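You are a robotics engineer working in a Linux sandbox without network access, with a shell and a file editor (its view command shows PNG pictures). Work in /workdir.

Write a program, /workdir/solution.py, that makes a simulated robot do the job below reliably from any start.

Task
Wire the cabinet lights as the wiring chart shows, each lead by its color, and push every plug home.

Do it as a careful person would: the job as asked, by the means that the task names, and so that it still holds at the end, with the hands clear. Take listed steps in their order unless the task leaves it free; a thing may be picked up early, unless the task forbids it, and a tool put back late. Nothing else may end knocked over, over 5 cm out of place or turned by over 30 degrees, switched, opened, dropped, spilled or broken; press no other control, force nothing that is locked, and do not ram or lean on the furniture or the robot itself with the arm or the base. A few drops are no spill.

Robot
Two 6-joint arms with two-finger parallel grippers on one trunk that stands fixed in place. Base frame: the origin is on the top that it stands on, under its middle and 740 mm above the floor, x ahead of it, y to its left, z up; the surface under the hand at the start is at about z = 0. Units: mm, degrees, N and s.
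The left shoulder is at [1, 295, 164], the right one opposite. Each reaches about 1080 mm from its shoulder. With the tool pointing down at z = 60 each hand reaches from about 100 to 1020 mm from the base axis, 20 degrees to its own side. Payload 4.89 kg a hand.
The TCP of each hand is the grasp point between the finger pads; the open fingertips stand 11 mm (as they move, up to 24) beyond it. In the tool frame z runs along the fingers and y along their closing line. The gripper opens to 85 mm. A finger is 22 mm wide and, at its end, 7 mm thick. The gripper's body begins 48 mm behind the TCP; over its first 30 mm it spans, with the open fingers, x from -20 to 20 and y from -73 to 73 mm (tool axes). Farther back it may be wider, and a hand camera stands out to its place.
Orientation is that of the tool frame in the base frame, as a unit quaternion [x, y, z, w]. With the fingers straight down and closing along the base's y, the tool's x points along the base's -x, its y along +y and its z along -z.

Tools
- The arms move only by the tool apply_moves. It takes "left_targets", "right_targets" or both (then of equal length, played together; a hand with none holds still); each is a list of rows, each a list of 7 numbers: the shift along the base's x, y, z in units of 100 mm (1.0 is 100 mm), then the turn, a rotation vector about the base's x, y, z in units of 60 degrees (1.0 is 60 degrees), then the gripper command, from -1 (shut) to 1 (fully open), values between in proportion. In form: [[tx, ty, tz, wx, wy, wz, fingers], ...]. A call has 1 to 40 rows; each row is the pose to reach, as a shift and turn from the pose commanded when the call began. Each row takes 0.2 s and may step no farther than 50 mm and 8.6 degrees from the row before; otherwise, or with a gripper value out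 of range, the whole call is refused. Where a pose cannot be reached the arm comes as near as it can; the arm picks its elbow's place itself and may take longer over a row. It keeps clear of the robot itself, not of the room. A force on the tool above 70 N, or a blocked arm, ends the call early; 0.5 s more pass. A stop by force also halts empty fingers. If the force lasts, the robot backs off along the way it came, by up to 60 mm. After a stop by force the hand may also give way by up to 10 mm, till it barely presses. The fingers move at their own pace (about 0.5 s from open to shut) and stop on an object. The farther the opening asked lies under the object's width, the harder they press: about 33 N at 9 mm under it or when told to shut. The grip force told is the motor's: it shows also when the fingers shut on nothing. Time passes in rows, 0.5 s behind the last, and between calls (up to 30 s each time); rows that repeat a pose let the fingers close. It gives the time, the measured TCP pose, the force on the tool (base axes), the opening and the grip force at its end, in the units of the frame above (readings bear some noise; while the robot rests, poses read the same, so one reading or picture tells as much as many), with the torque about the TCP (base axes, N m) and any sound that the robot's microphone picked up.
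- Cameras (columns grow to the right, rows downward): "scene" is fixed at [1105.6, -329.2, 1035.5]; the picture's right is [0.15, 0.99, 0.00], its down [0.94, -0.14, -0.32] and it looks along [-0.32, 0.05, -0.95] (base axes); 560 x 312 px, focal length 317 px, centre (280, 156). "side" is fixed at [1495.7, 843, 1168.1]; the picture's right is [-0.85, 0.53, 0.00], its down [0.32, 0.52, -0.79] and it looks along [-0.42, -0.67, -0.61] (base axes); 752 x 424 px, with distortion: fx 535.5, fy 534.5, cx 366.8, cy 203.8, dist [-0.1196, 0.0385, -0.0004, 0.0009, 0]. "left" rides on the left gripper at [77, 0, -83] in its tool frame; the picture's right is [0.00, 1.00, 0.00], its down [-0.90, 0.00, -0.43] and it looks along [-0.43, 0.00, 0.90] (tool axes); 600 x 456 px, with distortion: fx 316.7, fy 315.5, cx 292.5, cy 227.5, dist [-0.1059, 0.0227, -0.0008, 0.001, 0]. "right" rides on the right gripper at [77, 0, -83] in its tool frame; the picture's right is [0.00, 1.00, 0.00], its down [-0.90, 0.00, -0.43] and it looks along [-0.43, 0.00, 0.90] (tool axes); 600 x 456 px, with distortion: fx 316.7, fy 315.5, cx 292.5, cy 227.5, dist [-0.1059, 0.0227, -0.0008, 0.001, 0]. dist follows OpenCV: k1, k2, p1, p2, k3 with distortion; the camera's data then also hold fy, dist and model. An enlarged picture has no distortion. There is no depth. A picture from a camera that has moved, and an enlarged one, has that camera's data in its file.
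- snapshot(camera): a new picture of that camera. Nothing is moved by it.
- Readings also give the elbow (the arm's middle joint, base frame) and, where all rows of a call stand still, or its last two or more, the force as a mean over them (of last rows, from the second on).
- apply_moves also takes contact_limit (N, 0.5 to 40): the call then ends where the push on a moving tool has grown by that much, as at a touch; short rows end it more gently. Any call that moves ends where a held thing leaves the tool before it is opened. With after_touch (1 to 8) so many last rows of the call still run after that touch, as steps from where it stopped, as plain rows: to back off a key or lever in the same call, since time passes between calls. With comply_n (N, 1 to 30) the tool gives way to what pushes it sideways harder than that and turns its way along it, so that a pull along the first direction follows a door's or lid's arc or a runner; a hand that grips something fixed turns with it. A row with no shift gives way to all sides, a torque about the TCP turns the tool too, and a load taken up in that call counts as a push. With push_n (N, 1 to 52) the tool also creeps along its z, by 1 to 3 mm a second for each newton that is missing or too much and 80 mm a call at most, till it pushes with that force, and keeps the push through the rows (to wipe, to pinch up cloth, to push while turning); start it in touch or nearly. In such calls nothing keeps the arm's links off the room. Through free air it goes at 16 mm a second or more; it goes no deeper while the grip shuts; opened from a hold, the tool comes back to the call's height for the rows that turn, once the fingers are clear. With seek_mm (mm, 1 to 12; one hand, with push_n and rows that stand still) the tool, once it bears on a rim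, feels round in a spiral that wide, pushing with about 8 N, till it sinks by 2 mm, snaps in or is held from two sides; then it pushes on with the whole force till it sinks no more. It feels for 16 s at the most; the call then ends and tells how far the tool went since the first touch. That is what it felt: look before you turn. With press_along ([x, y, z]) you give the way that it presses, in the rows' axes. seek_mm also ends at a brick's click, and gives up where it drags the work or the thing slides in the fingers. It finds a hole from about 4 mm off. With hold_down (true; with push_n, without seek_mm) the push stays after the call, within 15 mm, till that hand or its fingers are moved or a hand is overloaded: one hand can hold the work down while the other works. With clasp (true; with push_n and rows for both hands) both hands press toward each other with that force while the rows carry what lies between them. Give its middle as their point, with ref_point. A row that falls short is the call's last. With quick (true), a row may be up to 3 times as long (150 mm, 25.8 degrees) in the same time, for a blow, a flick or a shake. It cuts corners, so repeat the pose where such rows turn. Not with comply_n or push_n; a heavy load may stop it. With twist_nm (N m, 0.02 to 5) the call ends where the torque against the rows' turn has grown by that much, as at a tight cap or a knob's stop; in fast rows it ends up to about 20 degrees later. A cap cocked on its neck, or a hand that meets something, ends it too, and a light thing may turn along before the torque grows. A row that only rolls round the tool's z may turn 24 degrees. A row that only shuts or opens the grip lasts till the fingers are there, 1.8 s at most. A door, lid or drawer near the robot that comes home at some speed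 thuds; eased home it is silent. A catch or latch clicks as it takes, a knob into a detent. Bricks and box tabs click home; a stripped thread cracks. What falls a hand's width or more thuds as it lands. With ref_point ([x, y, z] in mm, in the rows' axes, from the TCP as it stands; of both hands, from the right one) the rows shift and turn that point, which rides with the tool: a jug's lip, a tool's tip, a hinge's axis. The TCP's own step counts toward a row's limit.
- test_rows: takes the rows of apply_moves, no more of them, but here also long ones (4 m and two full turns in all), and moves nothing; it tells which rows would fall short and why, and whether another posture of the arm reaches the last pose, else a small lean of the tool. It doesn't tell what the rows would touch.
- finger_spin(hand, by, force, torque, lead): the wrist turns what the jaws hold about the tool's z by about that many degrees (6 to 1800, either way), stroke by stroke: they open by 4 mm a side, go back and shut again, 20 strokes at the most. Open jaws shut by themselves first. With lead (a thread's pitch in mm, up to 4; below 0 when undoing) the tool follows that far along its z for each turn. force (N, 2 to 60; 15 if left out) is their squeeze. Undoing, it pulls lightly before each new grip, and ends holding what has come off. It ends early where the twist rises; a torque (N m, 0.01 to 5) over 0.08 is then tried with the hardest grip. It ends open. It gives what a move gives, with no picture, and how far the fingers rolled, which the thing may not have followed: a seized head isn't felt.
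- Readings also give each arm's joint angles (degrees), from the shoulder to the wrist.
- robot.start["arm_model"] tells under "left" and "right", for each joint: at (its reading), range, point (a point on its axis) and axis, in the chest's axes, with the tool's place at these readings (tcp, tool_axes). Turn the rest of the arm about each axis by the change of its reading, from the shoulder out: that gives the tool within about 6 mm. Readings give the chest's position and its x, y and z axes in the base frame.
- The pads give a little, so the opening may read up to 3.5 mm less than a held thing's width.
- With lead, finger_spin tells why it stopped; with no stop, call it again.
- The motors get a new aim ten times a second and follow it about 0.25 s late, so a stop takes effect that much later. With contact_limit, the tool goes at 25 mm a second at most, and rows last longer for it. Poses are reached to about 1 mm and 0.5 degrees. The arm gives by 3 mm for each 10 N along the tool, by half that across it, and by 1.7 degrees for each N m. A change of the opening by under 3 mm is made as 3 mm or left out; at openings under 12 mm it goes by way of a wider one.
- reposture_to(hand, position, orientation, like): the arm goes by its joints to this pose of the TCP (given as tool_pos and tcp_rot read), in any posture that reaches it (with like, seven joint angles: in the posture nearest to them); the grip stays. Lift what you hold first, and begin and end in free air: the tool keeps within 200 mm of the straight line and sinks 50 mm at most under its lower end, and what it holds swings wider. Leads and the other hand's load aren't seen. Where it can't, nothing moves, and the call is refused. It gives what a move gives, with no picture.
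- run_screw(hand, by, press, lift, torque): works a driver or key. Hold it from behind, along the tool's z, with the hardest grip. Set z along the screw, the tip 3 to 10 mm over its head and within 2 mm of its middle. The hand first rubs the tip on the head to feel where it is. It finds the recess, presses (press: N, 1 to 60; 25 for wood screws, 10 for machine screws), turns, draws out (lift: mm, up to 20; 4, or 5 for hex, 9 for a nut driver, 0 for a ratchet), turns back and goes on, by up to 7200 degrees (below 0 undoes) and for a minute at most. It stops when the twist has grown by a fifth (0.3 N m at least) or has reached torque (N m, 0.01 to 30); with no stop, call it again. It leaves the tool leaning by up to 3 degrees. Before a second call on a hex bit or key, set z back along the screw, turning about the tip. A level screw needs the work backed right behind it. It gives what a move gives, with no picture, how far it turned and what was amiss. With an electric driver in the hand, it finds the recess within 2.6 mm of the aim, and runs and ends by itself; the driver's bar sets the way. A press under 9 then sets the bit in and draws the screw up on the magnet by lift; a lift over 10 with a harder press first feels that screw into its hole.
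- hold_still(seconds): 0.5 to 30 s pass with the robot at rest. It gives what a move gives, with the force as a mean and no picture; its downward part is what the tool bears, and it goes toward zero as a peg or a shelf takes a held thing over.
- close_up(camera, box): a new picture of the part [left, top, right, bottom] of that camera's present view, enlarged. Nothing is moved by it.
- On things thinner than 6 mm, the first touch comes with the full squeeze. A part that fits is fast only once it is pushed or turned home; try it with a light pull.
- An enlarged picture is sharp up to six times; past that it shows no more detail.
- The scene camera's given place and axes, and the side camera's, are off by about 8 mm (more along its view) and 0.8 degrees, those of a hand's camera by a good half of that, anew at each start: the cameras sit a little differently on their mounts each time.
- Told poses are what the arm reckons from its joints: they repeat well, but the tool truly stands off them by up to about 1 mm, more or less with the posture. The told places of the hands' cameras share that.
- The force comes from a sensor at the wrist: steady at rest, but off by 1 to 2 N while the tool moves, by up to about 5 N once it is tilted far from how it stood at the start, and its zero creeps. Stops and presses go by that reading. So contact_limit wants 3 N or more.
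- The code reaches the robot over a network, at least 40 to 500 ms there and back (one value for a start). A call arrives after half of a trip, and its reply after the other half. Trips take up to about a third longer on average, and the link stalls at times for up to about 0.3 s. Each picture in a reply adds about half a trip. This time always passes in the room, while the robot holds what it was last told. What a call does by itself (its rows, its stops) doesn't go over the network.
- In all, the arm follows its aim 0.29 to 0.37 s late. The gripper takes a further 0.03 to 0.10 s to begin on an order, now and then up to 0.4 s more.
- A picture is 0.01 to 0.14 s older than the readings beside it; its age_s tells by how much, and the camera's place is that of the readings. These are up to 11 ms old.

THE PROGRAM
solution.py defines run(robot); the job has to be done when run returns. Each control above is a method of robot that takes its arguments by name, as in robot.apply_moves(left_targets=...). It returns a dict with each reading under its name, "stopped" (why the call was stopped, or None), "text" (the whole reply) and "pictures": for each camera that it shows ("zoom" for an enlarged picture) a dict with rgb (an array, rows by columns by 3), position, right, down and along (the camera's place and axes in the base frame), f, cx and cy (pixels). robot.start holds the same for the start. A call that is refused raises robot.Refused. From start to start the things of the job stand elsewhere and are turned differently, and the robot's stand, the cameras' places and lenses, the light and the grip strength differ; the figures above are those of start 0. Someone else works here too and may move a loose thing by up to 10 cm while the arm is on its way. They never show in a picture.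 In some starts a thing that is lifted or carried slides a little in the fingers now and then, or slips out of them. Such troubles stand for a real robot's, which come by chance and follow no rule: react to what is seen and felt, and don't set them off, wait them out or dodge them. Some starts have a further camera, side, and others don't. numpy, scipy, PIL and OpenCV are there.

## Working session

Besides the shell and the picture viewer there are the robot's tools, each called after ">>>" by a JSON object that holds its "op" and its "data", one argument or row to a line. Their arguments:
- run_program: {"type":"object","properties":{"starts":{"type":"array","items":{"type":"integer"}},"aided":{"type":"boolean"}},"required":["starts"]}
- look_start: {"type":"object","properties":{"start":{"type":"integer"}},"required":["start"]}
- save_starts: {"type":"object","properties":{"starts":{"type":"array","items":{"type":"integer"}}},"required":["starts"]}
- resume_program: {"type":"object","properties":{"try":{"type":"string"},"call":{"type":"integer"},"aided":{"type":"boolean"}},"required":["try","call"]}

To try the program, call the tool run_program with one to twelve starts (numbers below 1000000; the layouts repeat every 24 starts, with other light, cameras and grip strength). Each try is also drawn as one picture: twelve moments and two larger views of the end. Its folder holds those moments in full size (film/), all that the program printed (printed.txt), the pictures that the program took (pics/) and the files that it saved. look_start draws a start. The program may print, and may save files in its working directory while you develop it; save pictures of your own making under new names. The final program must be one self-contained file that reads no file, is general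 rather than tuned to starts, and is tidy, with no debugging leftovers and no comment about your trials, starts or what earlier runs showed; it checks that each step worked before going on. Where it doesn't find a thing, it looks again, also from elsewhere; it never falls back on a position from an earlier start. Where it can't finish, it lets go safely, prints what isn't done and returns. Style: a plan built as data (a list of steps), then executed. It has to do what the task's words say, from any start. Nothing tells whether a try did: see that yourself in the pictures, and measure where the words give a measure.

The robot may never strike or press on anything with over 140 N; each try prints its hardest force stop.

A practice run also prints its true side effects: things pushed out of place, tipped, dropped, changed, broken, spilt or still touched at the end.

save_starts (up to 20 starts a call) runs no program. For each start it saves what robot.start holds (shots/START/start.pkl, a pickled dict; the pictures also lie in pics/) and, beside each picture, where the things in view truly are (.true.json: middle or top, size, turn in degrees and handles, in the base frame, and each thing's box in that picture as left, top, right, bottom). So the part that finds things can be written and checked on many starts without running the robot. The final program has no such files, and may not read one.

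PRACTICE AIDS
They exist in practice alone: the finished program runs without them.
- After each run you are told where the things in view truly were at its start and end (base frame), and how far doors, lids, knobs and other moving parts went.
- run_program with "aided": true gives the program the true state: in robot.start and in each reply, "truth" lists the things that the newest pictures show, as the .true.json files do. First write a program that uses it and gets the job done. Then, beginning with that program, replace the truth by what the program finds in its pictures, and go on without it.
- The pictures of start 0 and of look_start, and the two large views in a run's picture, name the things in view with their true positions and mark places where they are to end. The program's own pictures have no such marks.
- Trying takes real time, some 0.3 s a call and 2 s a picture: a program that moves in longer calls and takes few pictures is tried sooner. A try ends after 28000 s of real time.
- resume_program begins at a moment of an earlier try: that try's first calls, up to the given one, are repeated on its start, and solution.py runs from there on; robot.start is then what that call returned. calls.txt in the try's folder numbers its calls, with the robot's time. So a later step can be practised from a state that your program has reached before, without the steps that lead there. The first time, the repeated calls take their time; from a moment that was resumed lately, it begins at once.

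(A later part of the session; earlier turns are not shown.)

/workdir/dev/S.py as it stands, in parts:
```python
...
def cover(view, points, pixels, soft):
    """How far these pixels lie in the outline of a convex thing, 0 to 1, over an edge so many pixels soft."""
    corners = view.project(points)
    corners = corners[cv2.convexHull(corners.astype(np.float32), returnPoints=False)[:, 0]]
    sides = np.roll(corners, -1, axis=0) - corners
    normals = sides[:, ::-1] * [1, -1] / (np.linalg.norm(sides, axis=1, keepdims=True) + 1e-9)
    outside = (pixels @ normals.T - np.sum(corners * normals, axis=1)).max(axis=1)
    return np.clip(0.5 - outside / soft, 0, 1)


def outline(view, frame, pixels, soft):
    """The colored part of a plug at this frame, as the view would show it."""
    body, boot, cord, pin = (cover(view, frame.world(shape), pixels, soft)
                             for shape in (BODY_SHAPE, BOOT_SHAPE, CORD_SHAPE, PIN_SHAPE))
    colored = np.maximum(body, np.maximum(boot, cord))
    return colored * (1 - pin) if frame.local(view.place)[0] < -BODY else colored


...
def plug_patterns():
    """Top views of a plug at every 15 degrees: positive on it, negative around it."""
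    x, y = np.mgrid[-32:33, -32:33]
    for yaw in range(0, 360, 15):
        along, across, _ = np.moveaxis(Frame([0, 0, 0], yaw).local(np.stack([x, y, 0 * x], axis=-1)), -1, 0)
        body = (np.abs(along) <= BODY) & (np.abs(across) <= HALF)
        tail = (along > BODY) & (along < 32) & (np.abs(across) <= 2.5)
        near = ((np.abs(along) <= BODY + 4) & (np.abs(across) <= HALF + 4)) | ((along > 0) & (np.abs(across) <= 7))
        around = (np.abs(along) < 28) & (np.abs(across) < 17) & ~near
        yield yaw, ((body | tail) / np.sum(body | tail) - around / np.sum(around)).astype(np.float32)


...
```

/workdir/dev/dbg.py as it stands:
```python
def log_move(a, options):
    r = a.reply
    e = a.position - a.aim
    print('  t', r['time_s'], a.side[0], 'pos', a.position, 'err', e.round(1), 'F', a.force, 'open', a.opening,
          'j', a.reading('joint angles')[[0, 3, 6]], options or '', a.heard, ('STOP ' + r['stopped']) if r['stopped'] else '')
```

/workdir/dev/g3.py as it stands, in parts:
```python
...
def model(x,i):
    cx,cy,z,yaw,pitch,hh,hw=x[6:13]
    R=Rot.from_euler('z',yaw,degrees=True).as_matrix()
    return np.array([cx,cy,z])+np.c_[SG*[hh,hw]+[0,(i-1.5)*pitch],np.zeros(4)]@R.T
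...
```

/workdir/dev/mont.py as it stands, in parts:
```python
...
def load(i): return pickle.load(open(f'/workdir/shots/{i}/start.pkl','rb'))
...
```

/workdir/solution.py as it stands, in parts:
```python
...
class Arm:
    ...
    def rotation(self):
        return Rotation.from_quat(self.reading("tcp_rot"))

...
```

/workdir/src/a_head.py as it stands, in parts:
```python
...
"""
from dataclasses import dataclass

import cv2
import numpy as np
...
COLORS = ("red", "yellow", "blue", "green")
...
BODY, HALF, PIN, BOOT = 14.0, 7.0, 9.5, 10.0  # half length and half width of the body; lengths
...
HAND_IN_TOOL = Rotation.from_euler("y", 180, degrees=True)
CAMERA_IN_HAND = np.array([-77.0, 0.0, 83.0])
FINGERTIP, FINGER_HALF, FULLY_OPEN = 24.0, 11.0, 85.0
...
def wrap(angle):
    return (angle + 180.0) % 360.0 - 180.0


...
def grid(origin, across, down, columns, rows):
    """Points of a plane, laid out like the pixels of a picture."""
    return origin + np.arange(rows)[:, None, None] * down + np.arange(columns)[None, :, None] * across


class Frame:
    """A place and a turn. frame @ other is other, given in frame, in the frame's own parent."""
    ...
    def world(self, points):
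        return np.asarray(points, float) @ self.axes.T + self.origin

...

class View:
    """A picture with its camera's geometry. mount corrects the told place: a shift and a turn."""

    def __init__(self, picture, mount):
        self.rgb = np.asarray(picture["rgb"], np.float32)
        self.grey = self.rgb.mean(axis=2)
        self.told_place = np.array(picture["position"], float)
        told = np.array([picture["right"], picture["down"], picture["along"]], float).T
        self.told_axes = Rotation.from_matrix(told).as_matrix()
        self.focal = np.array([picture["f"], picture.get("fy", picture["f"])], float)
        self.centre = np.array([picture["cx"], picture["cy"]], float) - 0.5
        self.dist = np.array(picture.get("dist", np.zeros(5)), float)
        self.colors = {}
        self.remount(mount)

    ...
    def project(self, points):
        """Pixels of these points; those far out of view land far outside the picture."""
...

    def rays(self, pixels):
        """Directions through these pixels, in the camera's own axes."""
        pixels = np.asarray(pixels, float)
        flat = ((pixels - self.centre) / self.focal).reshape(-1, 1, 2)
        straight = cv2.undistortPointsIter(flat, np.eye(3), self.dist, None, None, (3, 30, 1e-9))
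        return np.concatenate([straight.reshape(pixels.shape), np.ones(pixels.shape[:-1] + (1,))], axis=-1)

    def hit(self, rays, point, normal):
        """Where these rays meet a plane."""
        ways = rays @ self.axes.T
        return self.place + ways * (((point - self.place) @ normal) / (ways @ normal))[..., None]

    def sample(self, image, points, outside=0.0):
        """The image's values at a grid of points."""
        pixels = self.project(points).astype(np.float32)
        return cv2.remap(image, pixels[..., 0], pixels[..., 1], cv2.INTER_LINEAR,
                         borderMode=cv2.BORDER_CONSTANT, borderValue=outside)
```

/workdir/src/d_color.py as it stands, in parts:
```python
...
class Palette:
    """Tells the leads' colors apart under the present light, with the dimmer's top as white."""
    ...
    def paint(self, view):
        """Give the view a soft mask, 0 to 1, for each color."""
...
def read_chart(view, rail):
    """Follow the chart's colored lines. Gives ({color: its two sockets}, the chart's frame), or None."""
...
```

View /workdir/dev/t.png

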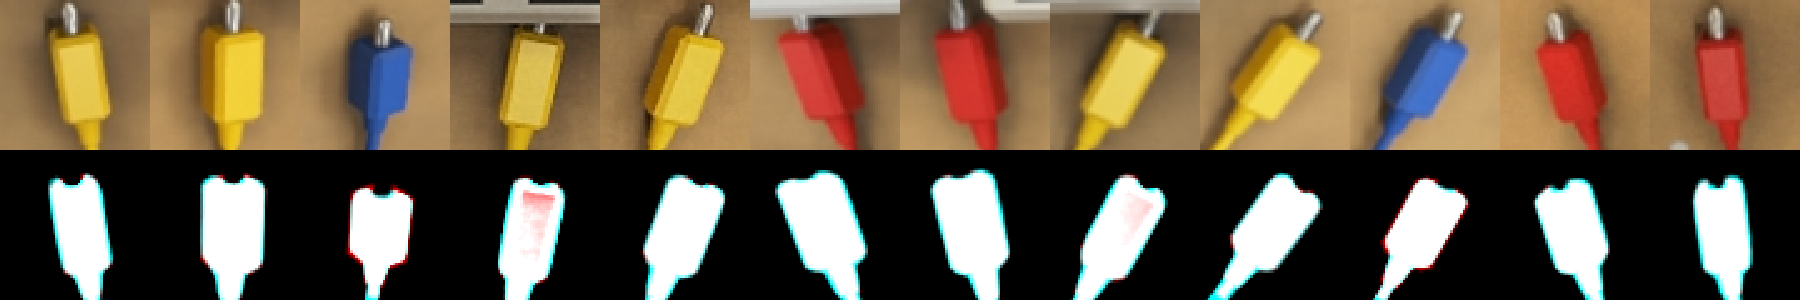

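```bash
cd /workdir && cat > src/b_arm.py <<'EOF'

# ---------------------------------------------------------------- the arm

class Arm:
    """One arm: moves its hand to absolute poses and knows which poses it can take."""

    def __init__(self, robot, side):
        self.robot, self.side, self.reply = robot, side, robot.start
        self.model = robot.start["arm_model"][side]
        self.chest = np.array(robot.start["chest position"], float)
        self.shoulder = self.chest + self.model["point"][0]
        self.aim, self.aim_opening = self.pose, min(self.opening, FULLY_OPEN)
        self.heard = ""

    def reading(self, name):
        return np.array(self.reply[f"{self.side}_{name}"], float)

    @property
    def pose(self):
        return Frame(self.reading("tool_pos"), rotation=Rotation.from_quat(self.reading("tcp_rot")) * HAND_IN_TOOL)

    @property
    def force(self):
        return self.reading("contact_force")

    @property
    def opening(self):
        return float(self.reading("opening"))

    def move(self, *poses, opening=None, step=45.0, rest=0, **options):
        """Go through these poses of the hand, then rest for so many rows. True if nothing stopped it."""
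        rows, last = [], self.aim
        for pose in poses:
            shift, turn = pose.origin - last.origin, pose.angles - last.angles
            count = int(np.ceil(max(np.linalg.norm(shift) / step, np.abs(turn).sum() / 8, 0.5)))
            rows += [Frame(last.origin + shift * part, *(last.angles + turn * part)) for part in np.arange(1, count + 1) / count]
            last = pose
        rows += [last] * rest
        self.aim_opening = self.aim_opening if opening is None else opening
        self.heard = ""
        while rows:
            count = 1
            while count < min(len(rows), 40) and (rows[count].rotation * self.aim.rotation.inv()).magnitude() < 2.9:
                count += 1
            if not self.play(rows[:count], options):
                return False
            rows = rows[count:]
        return True

    def play(self, rows, options):
        targets = [[*((row.origin - self.aim.origin) / 100).tolist(),
                    *((row.rotation * self.aim.rotation.inv()).as_rotvec(degrees=True) / 60).tolist(),
                    float(2 * self.aim_opening / FULLY_OPEN - 1)] for row in rows]
        self.reply = self.robot.apply_moves(**{f"{self.side}_targets": targets}, **options)
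        self.heard += " ".join(line for line in self.reply["text"].splitlines() if line.startswith("heard"))
        log_move(self, rows[-1], options)  #DEBUG
        arrived = not self.reply["stopped"] and np.linalg.norm(self.pose.origin - rows[-1].origin) < 15
        self.aim = rows[-1] if arrived else self.pose
        return arrived

    def travel(self, *poses, **options):
        """Move through free air, where the hand stands as commanded, and drop any drift of the aim."""
        arrived = self.move(*poses, rest=1, **options)
        self.aim = self.pose
        return arrived

    def grip(self, opening):
        self.move(opening=opening, rest=1)

    def chain(self, angles):
        """Joint points, joint axes, tool position and tool axes at these joint angles."""
        turn, shift, points, axes = np.eye(3), self.chest, [], []
        for angle, zero, point, axis in zip(angles, self.model["at"], self.model["point"], self.model["axis"]):
            points.append(turn @ point + shift)
            axes.append(turn @ axis)
            spin = cv2.Rodrigues(axes[-1] * np.radians(angle - zero))[0]
            turn, shift = spin @ turn, spin @ (shift - points[-1]) + points[-1]
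        return np.array(points), np.array(axes), turn @ self.model["tcp"] + shift, turn @ np.array(self.model["tool_axes"]).T

    def posture(self, pose):
        """Joint angles for a pose of the hand, or None where the elbow would be all but straight."""
        angles, wanted = np.array(self.model["at"], float), pose.rotation * HAND_IN_TOOL
        for _ in range(40):
            points, axes, tcp, tool = self.chain(angles)
            error = np.concatenate([pose.origin - tcp, 300 * (wanted * Rotation.from_matrix(tool.T)).as_rotvec()])
            if np.linalg.norm(error) < 0.5:
                return angles
            jacobian = np.hstack([np.cross(axes, tcp - points), 300 * axes]).T
            change = np.degrees(np.linalg.lstsq(jacobian, error, rcond=None)[0])
            angles += change * min(1.0, 25 / np.abs(change).max())
            angles[3] = max(angles[3], 22.0)
        return None

    def spheres(self, pose):
        """Spheres (x, y, z, radius) that cover the arm, the hand and its camera; None out of reach."""
        angles = self.posture(pose)
        if angles is None:
            return None
        points, axes, _, _ = self.chain(angles)
        outer_elbow = points[3] + axes[3] * ((points[1] - points[3]) @ axes[3])
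        parts = ((points[1], outer_elbow, 60), (outer_elbow, points[3], 65), (points[3], points[4], 48),
                 (points[4], points[5], 55), (points[5], points[6], 55), (points[6], pose.world([0, 0, 30]), 60),
                 (pose.world([0, 0, 120]), pose.world(CAMERA_IN_HAND), 35))
        return np.vstack([np.linspace([*a, radius], [*b, radius], 12) for a, b, radius in parts])
EOF
cat > src/e_plug.py <<'EOF'

# ---------------------------------------------------------------- plugs in pictures

def ring(x, radius):
    angles = np.arange(12) * np.pi / 6
    return np.stack([np.full(12, x), radius * np.cos(angles), radius * np.sin(angles)], axis=1)


def octagon(x, half):
    return np.array([[x, a * y, b * z] for y, z in ((half, half - 2), (half - 2, half)) for a in (1, -1) for b in (1, -1)])


BODY_SHAPE = np.vstack([octagon(-BODY, HALF - 1.5), octagon(2 - BODY, HALF), octagon(BODY - 2, HALF), octagon(BODY, HALF - 1.5)])
BOOT_SHAPE = np.vstack([ring(BODY, 4.0), ring(BODY + BOOT, 2.9)])
CORD_SHAPE = np.vstack([ring(BODY + BOOT, 1.75), ring(BODY + BOOT + 6, 1.75)])
PIN_SHAPE = np.vstack([ring(-BODY, 2.75), ring(2.5 - BODY - PIN, 2.75), ring(-BODY - PIN, 1.6)])


@dataclass
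class Plug:
    color: str
    frame: Frame
    match: float

    def distance(self, other):
        return float(np.linalg.norm(self.frame.origin - other.frame.origin))


def cover(view, points, pixels, soft):
    """How far these pixels lie in the outline of a convex thing, 0 to 1, over an edge so many pixels soft."""
    corners = view.project(points)
    corners = corners[cv2.convexHull(corners.astype(np.float32), returnPoints=False)[:, 0]]
    sides = np.roll(corners, -1, axis=0) - corners
    normals = sides[:, ::-1] * [1, -1] / (np.linalg.norm(sides, axis=1, keepdims=True) + 1e-9)
    outside = (pixels @ normals.T - np.sum(corners * normals, axis=1)).max(axis=1)
    return np.clip(0.5 - outside / soft, 0, 1)


def outline(view, frame, pixels, soft):
    """The colored part of a plug at this frame, as the view would show it."""
    body, boot, cord, pin = (cover(view, frame.world(shape), pixels, soft)
                             for shape in (BODY_SHAPE, BOOT_SHAPE, CORD_SHAPE, PIN_SHAPE))
    colored = np.maximum(body, np.maximum(boot, cord))
    return colored * (1 - pin) if frame.local(view.place)[0] < -BODY else colored


def fit_plug(view, color, frame_at, stiffness, boxes):
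    """Fit the parameters of frame_at, each held to zero by its stiffness, to what these boxes leave in sight."""
    stiffness, numbers, plug = np.array(stiffness, float), np.zeros(len(stiffness)), None
    scale = view.focal[0] / np.linalg.norm(frame_at(numbers).origin - view.place)
    others = view.other_colors(color)
    for soft in (5.0, max(0.8, 2.0 / scale)):
        frame, stride = frame_at(numbers), max(1, int(0.4 * scale))
        side = HALF + 2.0 + soft
        around = Box(frame, [-BODY - PIN - 2, -side, -HALF], [BODY + BOOT + 4, side, HALF]).corners
        corners = view.project(around)
        low = np.clip(corners.min(axis=0), 0, view.size).astype(int)
        high = np.clip(corners.max(axis=0), 0, view.size).astype(int)
        pixels = np.mgrid[low[0]:high[0]:stride, low[1]:high[1]:stride].reshape(2, -1).T
        weight = cover(view, around, pixels, 1.0) * (1 - others[pixels[:, 1], pixels[:, 0]])
        pixels, weight = pixels[weight > 0.3], weight[weight > 0.3]
        if len(pixels) >= 100:
            spots = view.hit(view.rays(pixels), frame.origin, frame.axes[:, 2])
            in_sight = ~np.any([box.hides(view.place, spots) for box in boxes], axis=0)
            pixels, weight = pixels[in_sight], weight[in_sight]
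        if len(pixels) < 100:
            return Plug(color, frame, 0.0)
        seen = cv2.GaussianBlur(view.colors[color], (0, 0), 0.28 * soft * scale)[pixels[:, 1], pixels[:, 0]]

        def misfit(x):
            return np.concatenate([weight * (outline(view, frame_at(x), pixels, soft * scale) - seen),
                                   np.repeat(stiffness * x, 25) * scale / stride / 5])

        numbers = least_squares(misfit, numbers, loss="soft_l1", f_scale=0.3, method="dogbox",
                                xtol=1e-3, ftol=1e-3, max_nfev=20).x
        drawn = weight * outline(view, frame_at(numbers), pixels, soft * scale)
        match = np.minimum(drawn, weight * seen).sum() / (np.maximum(drawn, weight * seen).sum() + 1e-6)
        in_view = drawn.sum() * (stride / scale) ** 2 / (4 * BODY * HALF)
        plug = Plug(color, frame_at(numbers), float(match * min(1.0, 0.6 + in_view)))
    return plug


def plug_patterns():
    """Top views of a plug at every 15 degrees: positive on it, negative around it."""
    x, y = np.mgrid[-32:33, -32:33]
    for yaw in range(0, 360, 15):
        along, across, _ = np.moveaxis(Frame([0, 0, 0], yaw).local(np.stack([x, y, 0 * x], axis=-1)), -1, 0)
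        body = (np.abs(along) <= BODY) & (np.abs(across) <= HALF)
        tail = (along > BODY) & (along < 32) & (np.abs(across) <= 2.5)
        near = ((np.abs(along) <= BODY + 4) & (np.abs(across) <= HALF + 4)) | ((along > 0) & (np.abs(across) <= 7))
        around = (np.abs(along) < 28) & (np.abs(across) < 17) & ~near
        yield yaw, ((body | tail) / np.sum(body | tail) - around / np.sum(around)).astype(np.float32)


def find_plugs(view, rail, boxes):
    """The plugs that lie on the bench in this view; boxes are the known things that may hide some of it."""
    points = grid(rail.world([-200, -380, HALF]), rail.axes[:, 1], rail.axes[:, 0], 1060, 480)
    patterns, plugs = list(plug_patterns()), []
    for color in COLORS:
        flat = view.sample(view.colors[color], points)
        blobs = cv2.GaussianBlur(flat, (0, 0), 5)
        seeds = (blobs > 0.42) & (blobs == cv2.dilate(blobs, np.ones((9, 9), np.uint8))) & (cv2.blur(flat, (41, 41)) < 0.62)
        padded = cv2.copyMakeBorder(flat, *[44] * 4, cv2.BORDER_CONSTANT)
        for row, column in zip(*np.nonzero(seeds)):
            spot = points[row, column]
            if any(box.hides(view.place, spot) for box in boxes) or any(
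                    plug.color == color and np.all(np.abs(plug.frame.local(spot)) < [BODY + 3, HALF + 3, 9]) for plug in plugs):
                continue
            patch = padded[row:row + 89, column:column + 89]
            score, (right, down), yaw = max((*cv2.minMaxLoc(cv2.matchTemplate(patch, pattern, cv2.TM_CCORR))[1::2], yaw)
                                            for yaw, pattern in patterns)
            if score < 0.45:
                continue
            guesses = [Frame(spot + rail.axes @ [down - 12, right - 12, 0], rail.yaw + yaw + turn) for turn in (0, 180)]
            plug = max((fit_plug(view, color, lambda x: guess @ Frame([x[0], x[1], 0], 3 * x[2]), [0, 0, 0], boxes)
                        for guess in guesses), key=lambda fitted: fitted.match)
            whole = view.shows(plug.frame.world([[-BODY, 0, 0], [BODY + BOOT, 0, 0]]), 3)
            if whole and plug.match > 0.62 and all(plug.distance(other) > 10 for other in plugs):
                plugs.append(plug)
    return plugs
EOF
python - <<'EOF'
s=open('/workdir/src/a_head.py').read()
s=s.replace('''class View:
    """A picture''','''class Box:
    """A box between two corners in a frame."""

    def __init__(self, frame, low, high):
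        self.frame, self.low, self.high = frame, np.array(low, float), np.array(high, float)

    @property
    def corners(self):
        return self.frame.world(list(product(*zip(self.low, self.high))))

    def distance(self, points):
        local = self.frame.local(points)
        return np.linalg.norm(local - np.clip(local, self.low, self.high), axis=-1)

    def hides(self, eye, points):
        """Whether it stands between the eye and these points."""
        start = self.frame.local(eye)
        ways = self.frame.local(points) - start + 1e-9
        first, second = (self.low - start) / ways, (self.high - start) / ways
        return np.minimum(first, second).max(axis=-1) < np.minimum(np.maximum(first, second).min(axis=-1), 1)


class View:
    """A picture''')
s=s.replace("from dataclasses import dataclass\n","from dataclasses import dataclass\nfrom itertools import permutations, product\n")
s=s.replace('''        self.grey = self.rgb.mean(axis=2)
''','''        self.grey = self.rgb.mean(axis=2)
        self.size = np.array(self.grey.shape[::-1])
''')
s=s.replace('''    def rays(self, pixels):''','''    def shows(self, points, margin):
        pixels = self.project(points)
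        return bool(np.all((pixels > margin) & (pixels < self.size - margin)))

    def rays(self, pixels):''')
s=s.rstrip('\n')+'''

    def other_colors(self, color):
        return np.max([mask for name, mask in self.colors.items() if name != color], axis=0)

'''
open('/workdir/src/a_head.py','w').write(s)
EOF
cat src/a_head.py src/c_rail.py src/d_color.py src/e_plug.py > dev/S.py
cd dev && cat > t5.py <<'EOF'
import pickle,numpy as np,time,cv2
import S
np.set_printoptions(suppress=True,precision=2,linewidth=170)
cal=pickle.load(open('/workdir/dev/cal.pkl','rb'))
for st in cal:
    O=pickle.load(open(f'/workdir/runs/008_start{st}/out.pkl','rb'))
    rail=S.Frame(cal[st][1],cal[st][2]); V={k:S.View(O[k],cal[st][0]) for k in O}
    pal=S.Palette(V['over'],rail)
    for v in V.values(): pal.paint(v)
    _,ch=S.read_chart(V['chart'],rail)
    boxes=[S.Box(rail,[-105,-222,0],[0,399,55.3]),S.Box(ch@S.Frame([0,0,265],0,-29),[-3,-210,-303],[0,210,0])]
    print(st,boxes[1].corners[[0,1]])
    for k in ('over','p1','p2','top'):
        t0=time.time(); ps=S.find_plugs(V[k],rail,boxes); out=[]
        for p in ps:
            tr=min([t for t in O[k]['truth'] if t['name']==p.color+' plug'],key=lambda t:np.linalg.norm(p.frame.origin-t['centre']),default=None)
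            if tr is None: out.append((p.color,'none',round(p.match,2),rail.local(p.frame.origin)[:2].round())); continue
            d=np.linalg.norm(p.frame.origin-tr['centre']); dy=S.wrap(p.frame.yaw+90-tr['yaw'])
            out.append(f'{p.color[0]} {d:.1f} {dy:.0f} m{p.match:.2f}'+(f'!!!{rail.local(p.frame.origin)[:2].round()}' if d>3 or abs(dy)>8 else ''))
        print('   ',k,round(time.time()-t0,1),out)
EOF
python t5.py
```

```text
13 [[ 579.24 -662.81   -1.46]
 [ 432.49 -669.44  263.55]]
    over 1.8 ['r 1.0 1 m0.85', 'r 0.8 1 m0.81', 'y 1.3 -1 m0.83', 'y 1.0 1 m0.84', 'b 568.8 72 m0.63!!![   4. -325.]', 'b 532.8 75 m0.69!!![   4. -289.]', 'b 1.4 -0 m0.85', 'b 1.3 -1 m0.88', 'g 1.5 -1 m0.92', 'g 1.7 -1 m0.89']
    p1 2.9 ['r 1.8 0 m0.86', 'y 1.7 1 m0.88', 'y 519.2 -110 m0.64!!![127. 630.]', 'y 481.0 87 m0.62!!![126. 592.]', 'b 1.7 1 m0.91', 'b 1.6 2 m0.91', 'g 1.0 -1 m0.93', 'g 1.7 0 m0.93']
    p2 2.3 ['r 1.2 1 m0.85', 'r 1.2 -1 m0.85', 'y 2.0 -1 m0.91', 'y 1.5 -1 m0.87', 'b 556.2 77 m0.66!!![  64. -319.]', 'b 1.7 -0 m0.91', 'b 1.3 -1 m0.90']
    top 2.1 ['r 0.7 1 m0.86', 'r 0.8 -1 m0.87', 'y 1.2 -1 m0.92', 'y 0.7 -0 m0.88', 'b 0.7 -0 m0.91']
9 [[ 662.9  -592.06   -1.46]
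 [ 516.03 -589.68  263.55]]
    over 2.2 ['r 1.8 2 m0.82', 'r 1.7 2 m0.86', 'y 9.7 -2 m0.79!!![34.  6.]', 'y 1.8 -1 m0.85', 'b 2.5 -1 m0.86', 'b 1.8 -0 m0.86', 'g 2.7 -1 m0.92']
    p1 2.6 ['r 2.4 1 m0.87', 'y 1.6 1 m0.89', 'y 539.1 -86 m0.66!!![128. 633.]', 'b 1.4 1 m0.94', 'b 0.8 1 m0.92']
    p2 2.7 ['r 1.2 1 m0.86', 'r 1.4 1 m0.89', 'y 0.9 -1 m0.84', 'y 1.9 -1 m0.88', 'b 1.3 -0 m0.91']
    top 2.4 ['r 1.4 1 m0.88', 'r 1.7 -1 m0.88', 'y 1.2 -1 m0.86', 'y 1.7 -1 m0.92', 'b 1.5 -0 m0.90']
15 [[ 550.53 -744.55   -1.46]
 [ 405.88 -770.15  263.55]]
    over 1.6 ['r 1.8 1 m0.86', 'r 2.2 1 m0.85', 'y 2.5 1 m0.84', 'y 1.7 -1 m0.83', 'b 2.0 0 m0.90', 'b 0.9 -0 m0.89', 'g 1.2 -1 m0.92']
    p1 2.0 ['y 2.0 1 m0.90', 'b 2.4 1 m0.92', 'b 1.5 1 m0.91']
    p2 1.7 ['r 2.4 1 m0.85', 'r 2.1 0 m0.86', 'y 2.0 0 m0.82', 'y 1.1 -1 m0.89', 'b 476.0 110 m0.66!!![  63. -320.]', 'b 1.7 -1 m0.90', 'b 0.9 -1 m0.91']
    top 2.1 ['r 1.6 1 m0.92', 'r 2.1 0 m0.89', 'y 1.6 -1 m0.90', 'y 1.5 -0 m0.92', 'b 1.8 -0 m0.93', 'b 0.9 -0 m0.95']
4 [[ 600.77 -620.07   -1.46]
 [ 453.93 -616.1   263.55]]
    over 1.7 ['r 1.4 1 m0.81', 'r 1.4 1 m0.85', 'y 2.6 -1 m0.84', 'y 2.2 -0 m0.81', 'b 472.7 -79 m0.68!!![ -30. -271.]', 'b 2.0 -1 m0.85', 'g 1.3 -1 m0.89', 'g 1.6 -1 m0.86']
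    p1 2.2 ['y 1.4 1 m0.89', 'y 1.0 -0 m0.88', 'b 1.7 1 m0.87', 'b 1.5 0 m0.89', 'g 0.5 -1 m0.92', 'g 0.6 0 m0.94']
    p2 2.7 ['r 1.5 0 m0.82', 'r 1.1 0 m0.87', 'y 0.9 -2 m0.91', 'y 0.9 -1 m0.84', 'b 489.8 105 m0.66!!![  66. -323.]', 'b 1.3 -1 m0.89', 'b 0.9 -1 m0.90']
    top 2.5 ['r 1.6 0 m0.86', 'r 1.4 1 m0.89', 'y 1.5 -1 m0.90', 'y 1.4 -1 m0.90', 'b 1.4 -0 m0.91']
22 [[ 529.98 -624.69   -1.46]
 [ 383.95 -640.61  263.55]]
    over 2.5 ['r 1.0 1 m0.86', 'r 0.5 2 m0.84', 'y 0.4 -0 m0.79', 'y 0.2 -1 m0.85', 'b 1.7 -1 m0.90', 'b 561.1 75 m0.66!!![  35. -322.]', 'b 505.9 -105 m0.65!!![  36. -267.]', 'b 1.3 -0 m0.90']
    p1 1.7 ['y 540.8 -60 m0.64!!![128. 632.]', 'y 501.3 137 m0.62!!![127. 592.]', 'y 1.8 2 m0.86', 'b 2.1 0 m0.93', 'b 1.5 1 m0.92', 'g 2.3 1 m0.93', 'g 2.0 -0 m0.93']
    p2 2.7 ['r 1.0 0 m0.88', 'r 1.1 1 m0.85', 'y 1.0 -1 m0.85', 'y 1.3 -0 m0.88', 'b 2.0 -1 m0.94', 'b 1.8 -0 m0.92', 'b 564.0 80 m0.67!!![  62. -325.]']
    top 2.4 ['r 0.4 1 m0.89', 'r 0.3 1 m0.86', 'y 1.0 -0 m0.90', 'y 5.9 4 m0.71!!![145.  87.]', 'b 1.4 0 m0.93']
6 [[ 542.21 -661.06   -1.46]
 [ 396.73 -640.67  263.55]]
    over 1.5 ['r 5.6 4 m0.83!!![ 28. -87.]', 'r 1.3 2 m0.77', 'y 1.9 1 m0.86', 'y 2.7 1 m0.87', 'b 518.8 -97 m0.66!!![ -29. -272.]', 'b 1.9 -1 m0.82', 'b 3.0 1 m0.82', 'g 1.6 -1 m0.85']
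    p1 2.0 ['y 0.7 1 m0.90', 'y 543.4 -121 m0.63!!![127. 632.]', 'y 498.4 -30 m0.64!!![132. 586.]', 'b 1.7 0 m0.91', 'b 1.2 1 m0.90', 'g 0.7 -1 m0.92', 'g 0.7 -1 m0.93']
    p2 2.5 ['r 0.7 0 m0.77', 'r 1.6 1 m0.81', 'y 0.3 -1 m0.90', 'y 1.2 0 m0.86', 'b 541.3 85 m0.67!!![  64. -324.]', 'b 1.5 -2 m0.88', 'b 0.6 -1 m0.85']
    top 1.7 ['r 1.8 2 m0.88', 'r 1.2 0 m0.85', 'y 1.1 -1 m0.92', 'y 2.2 1 m0.91', 'b 1.1 -1 m0.85']
```

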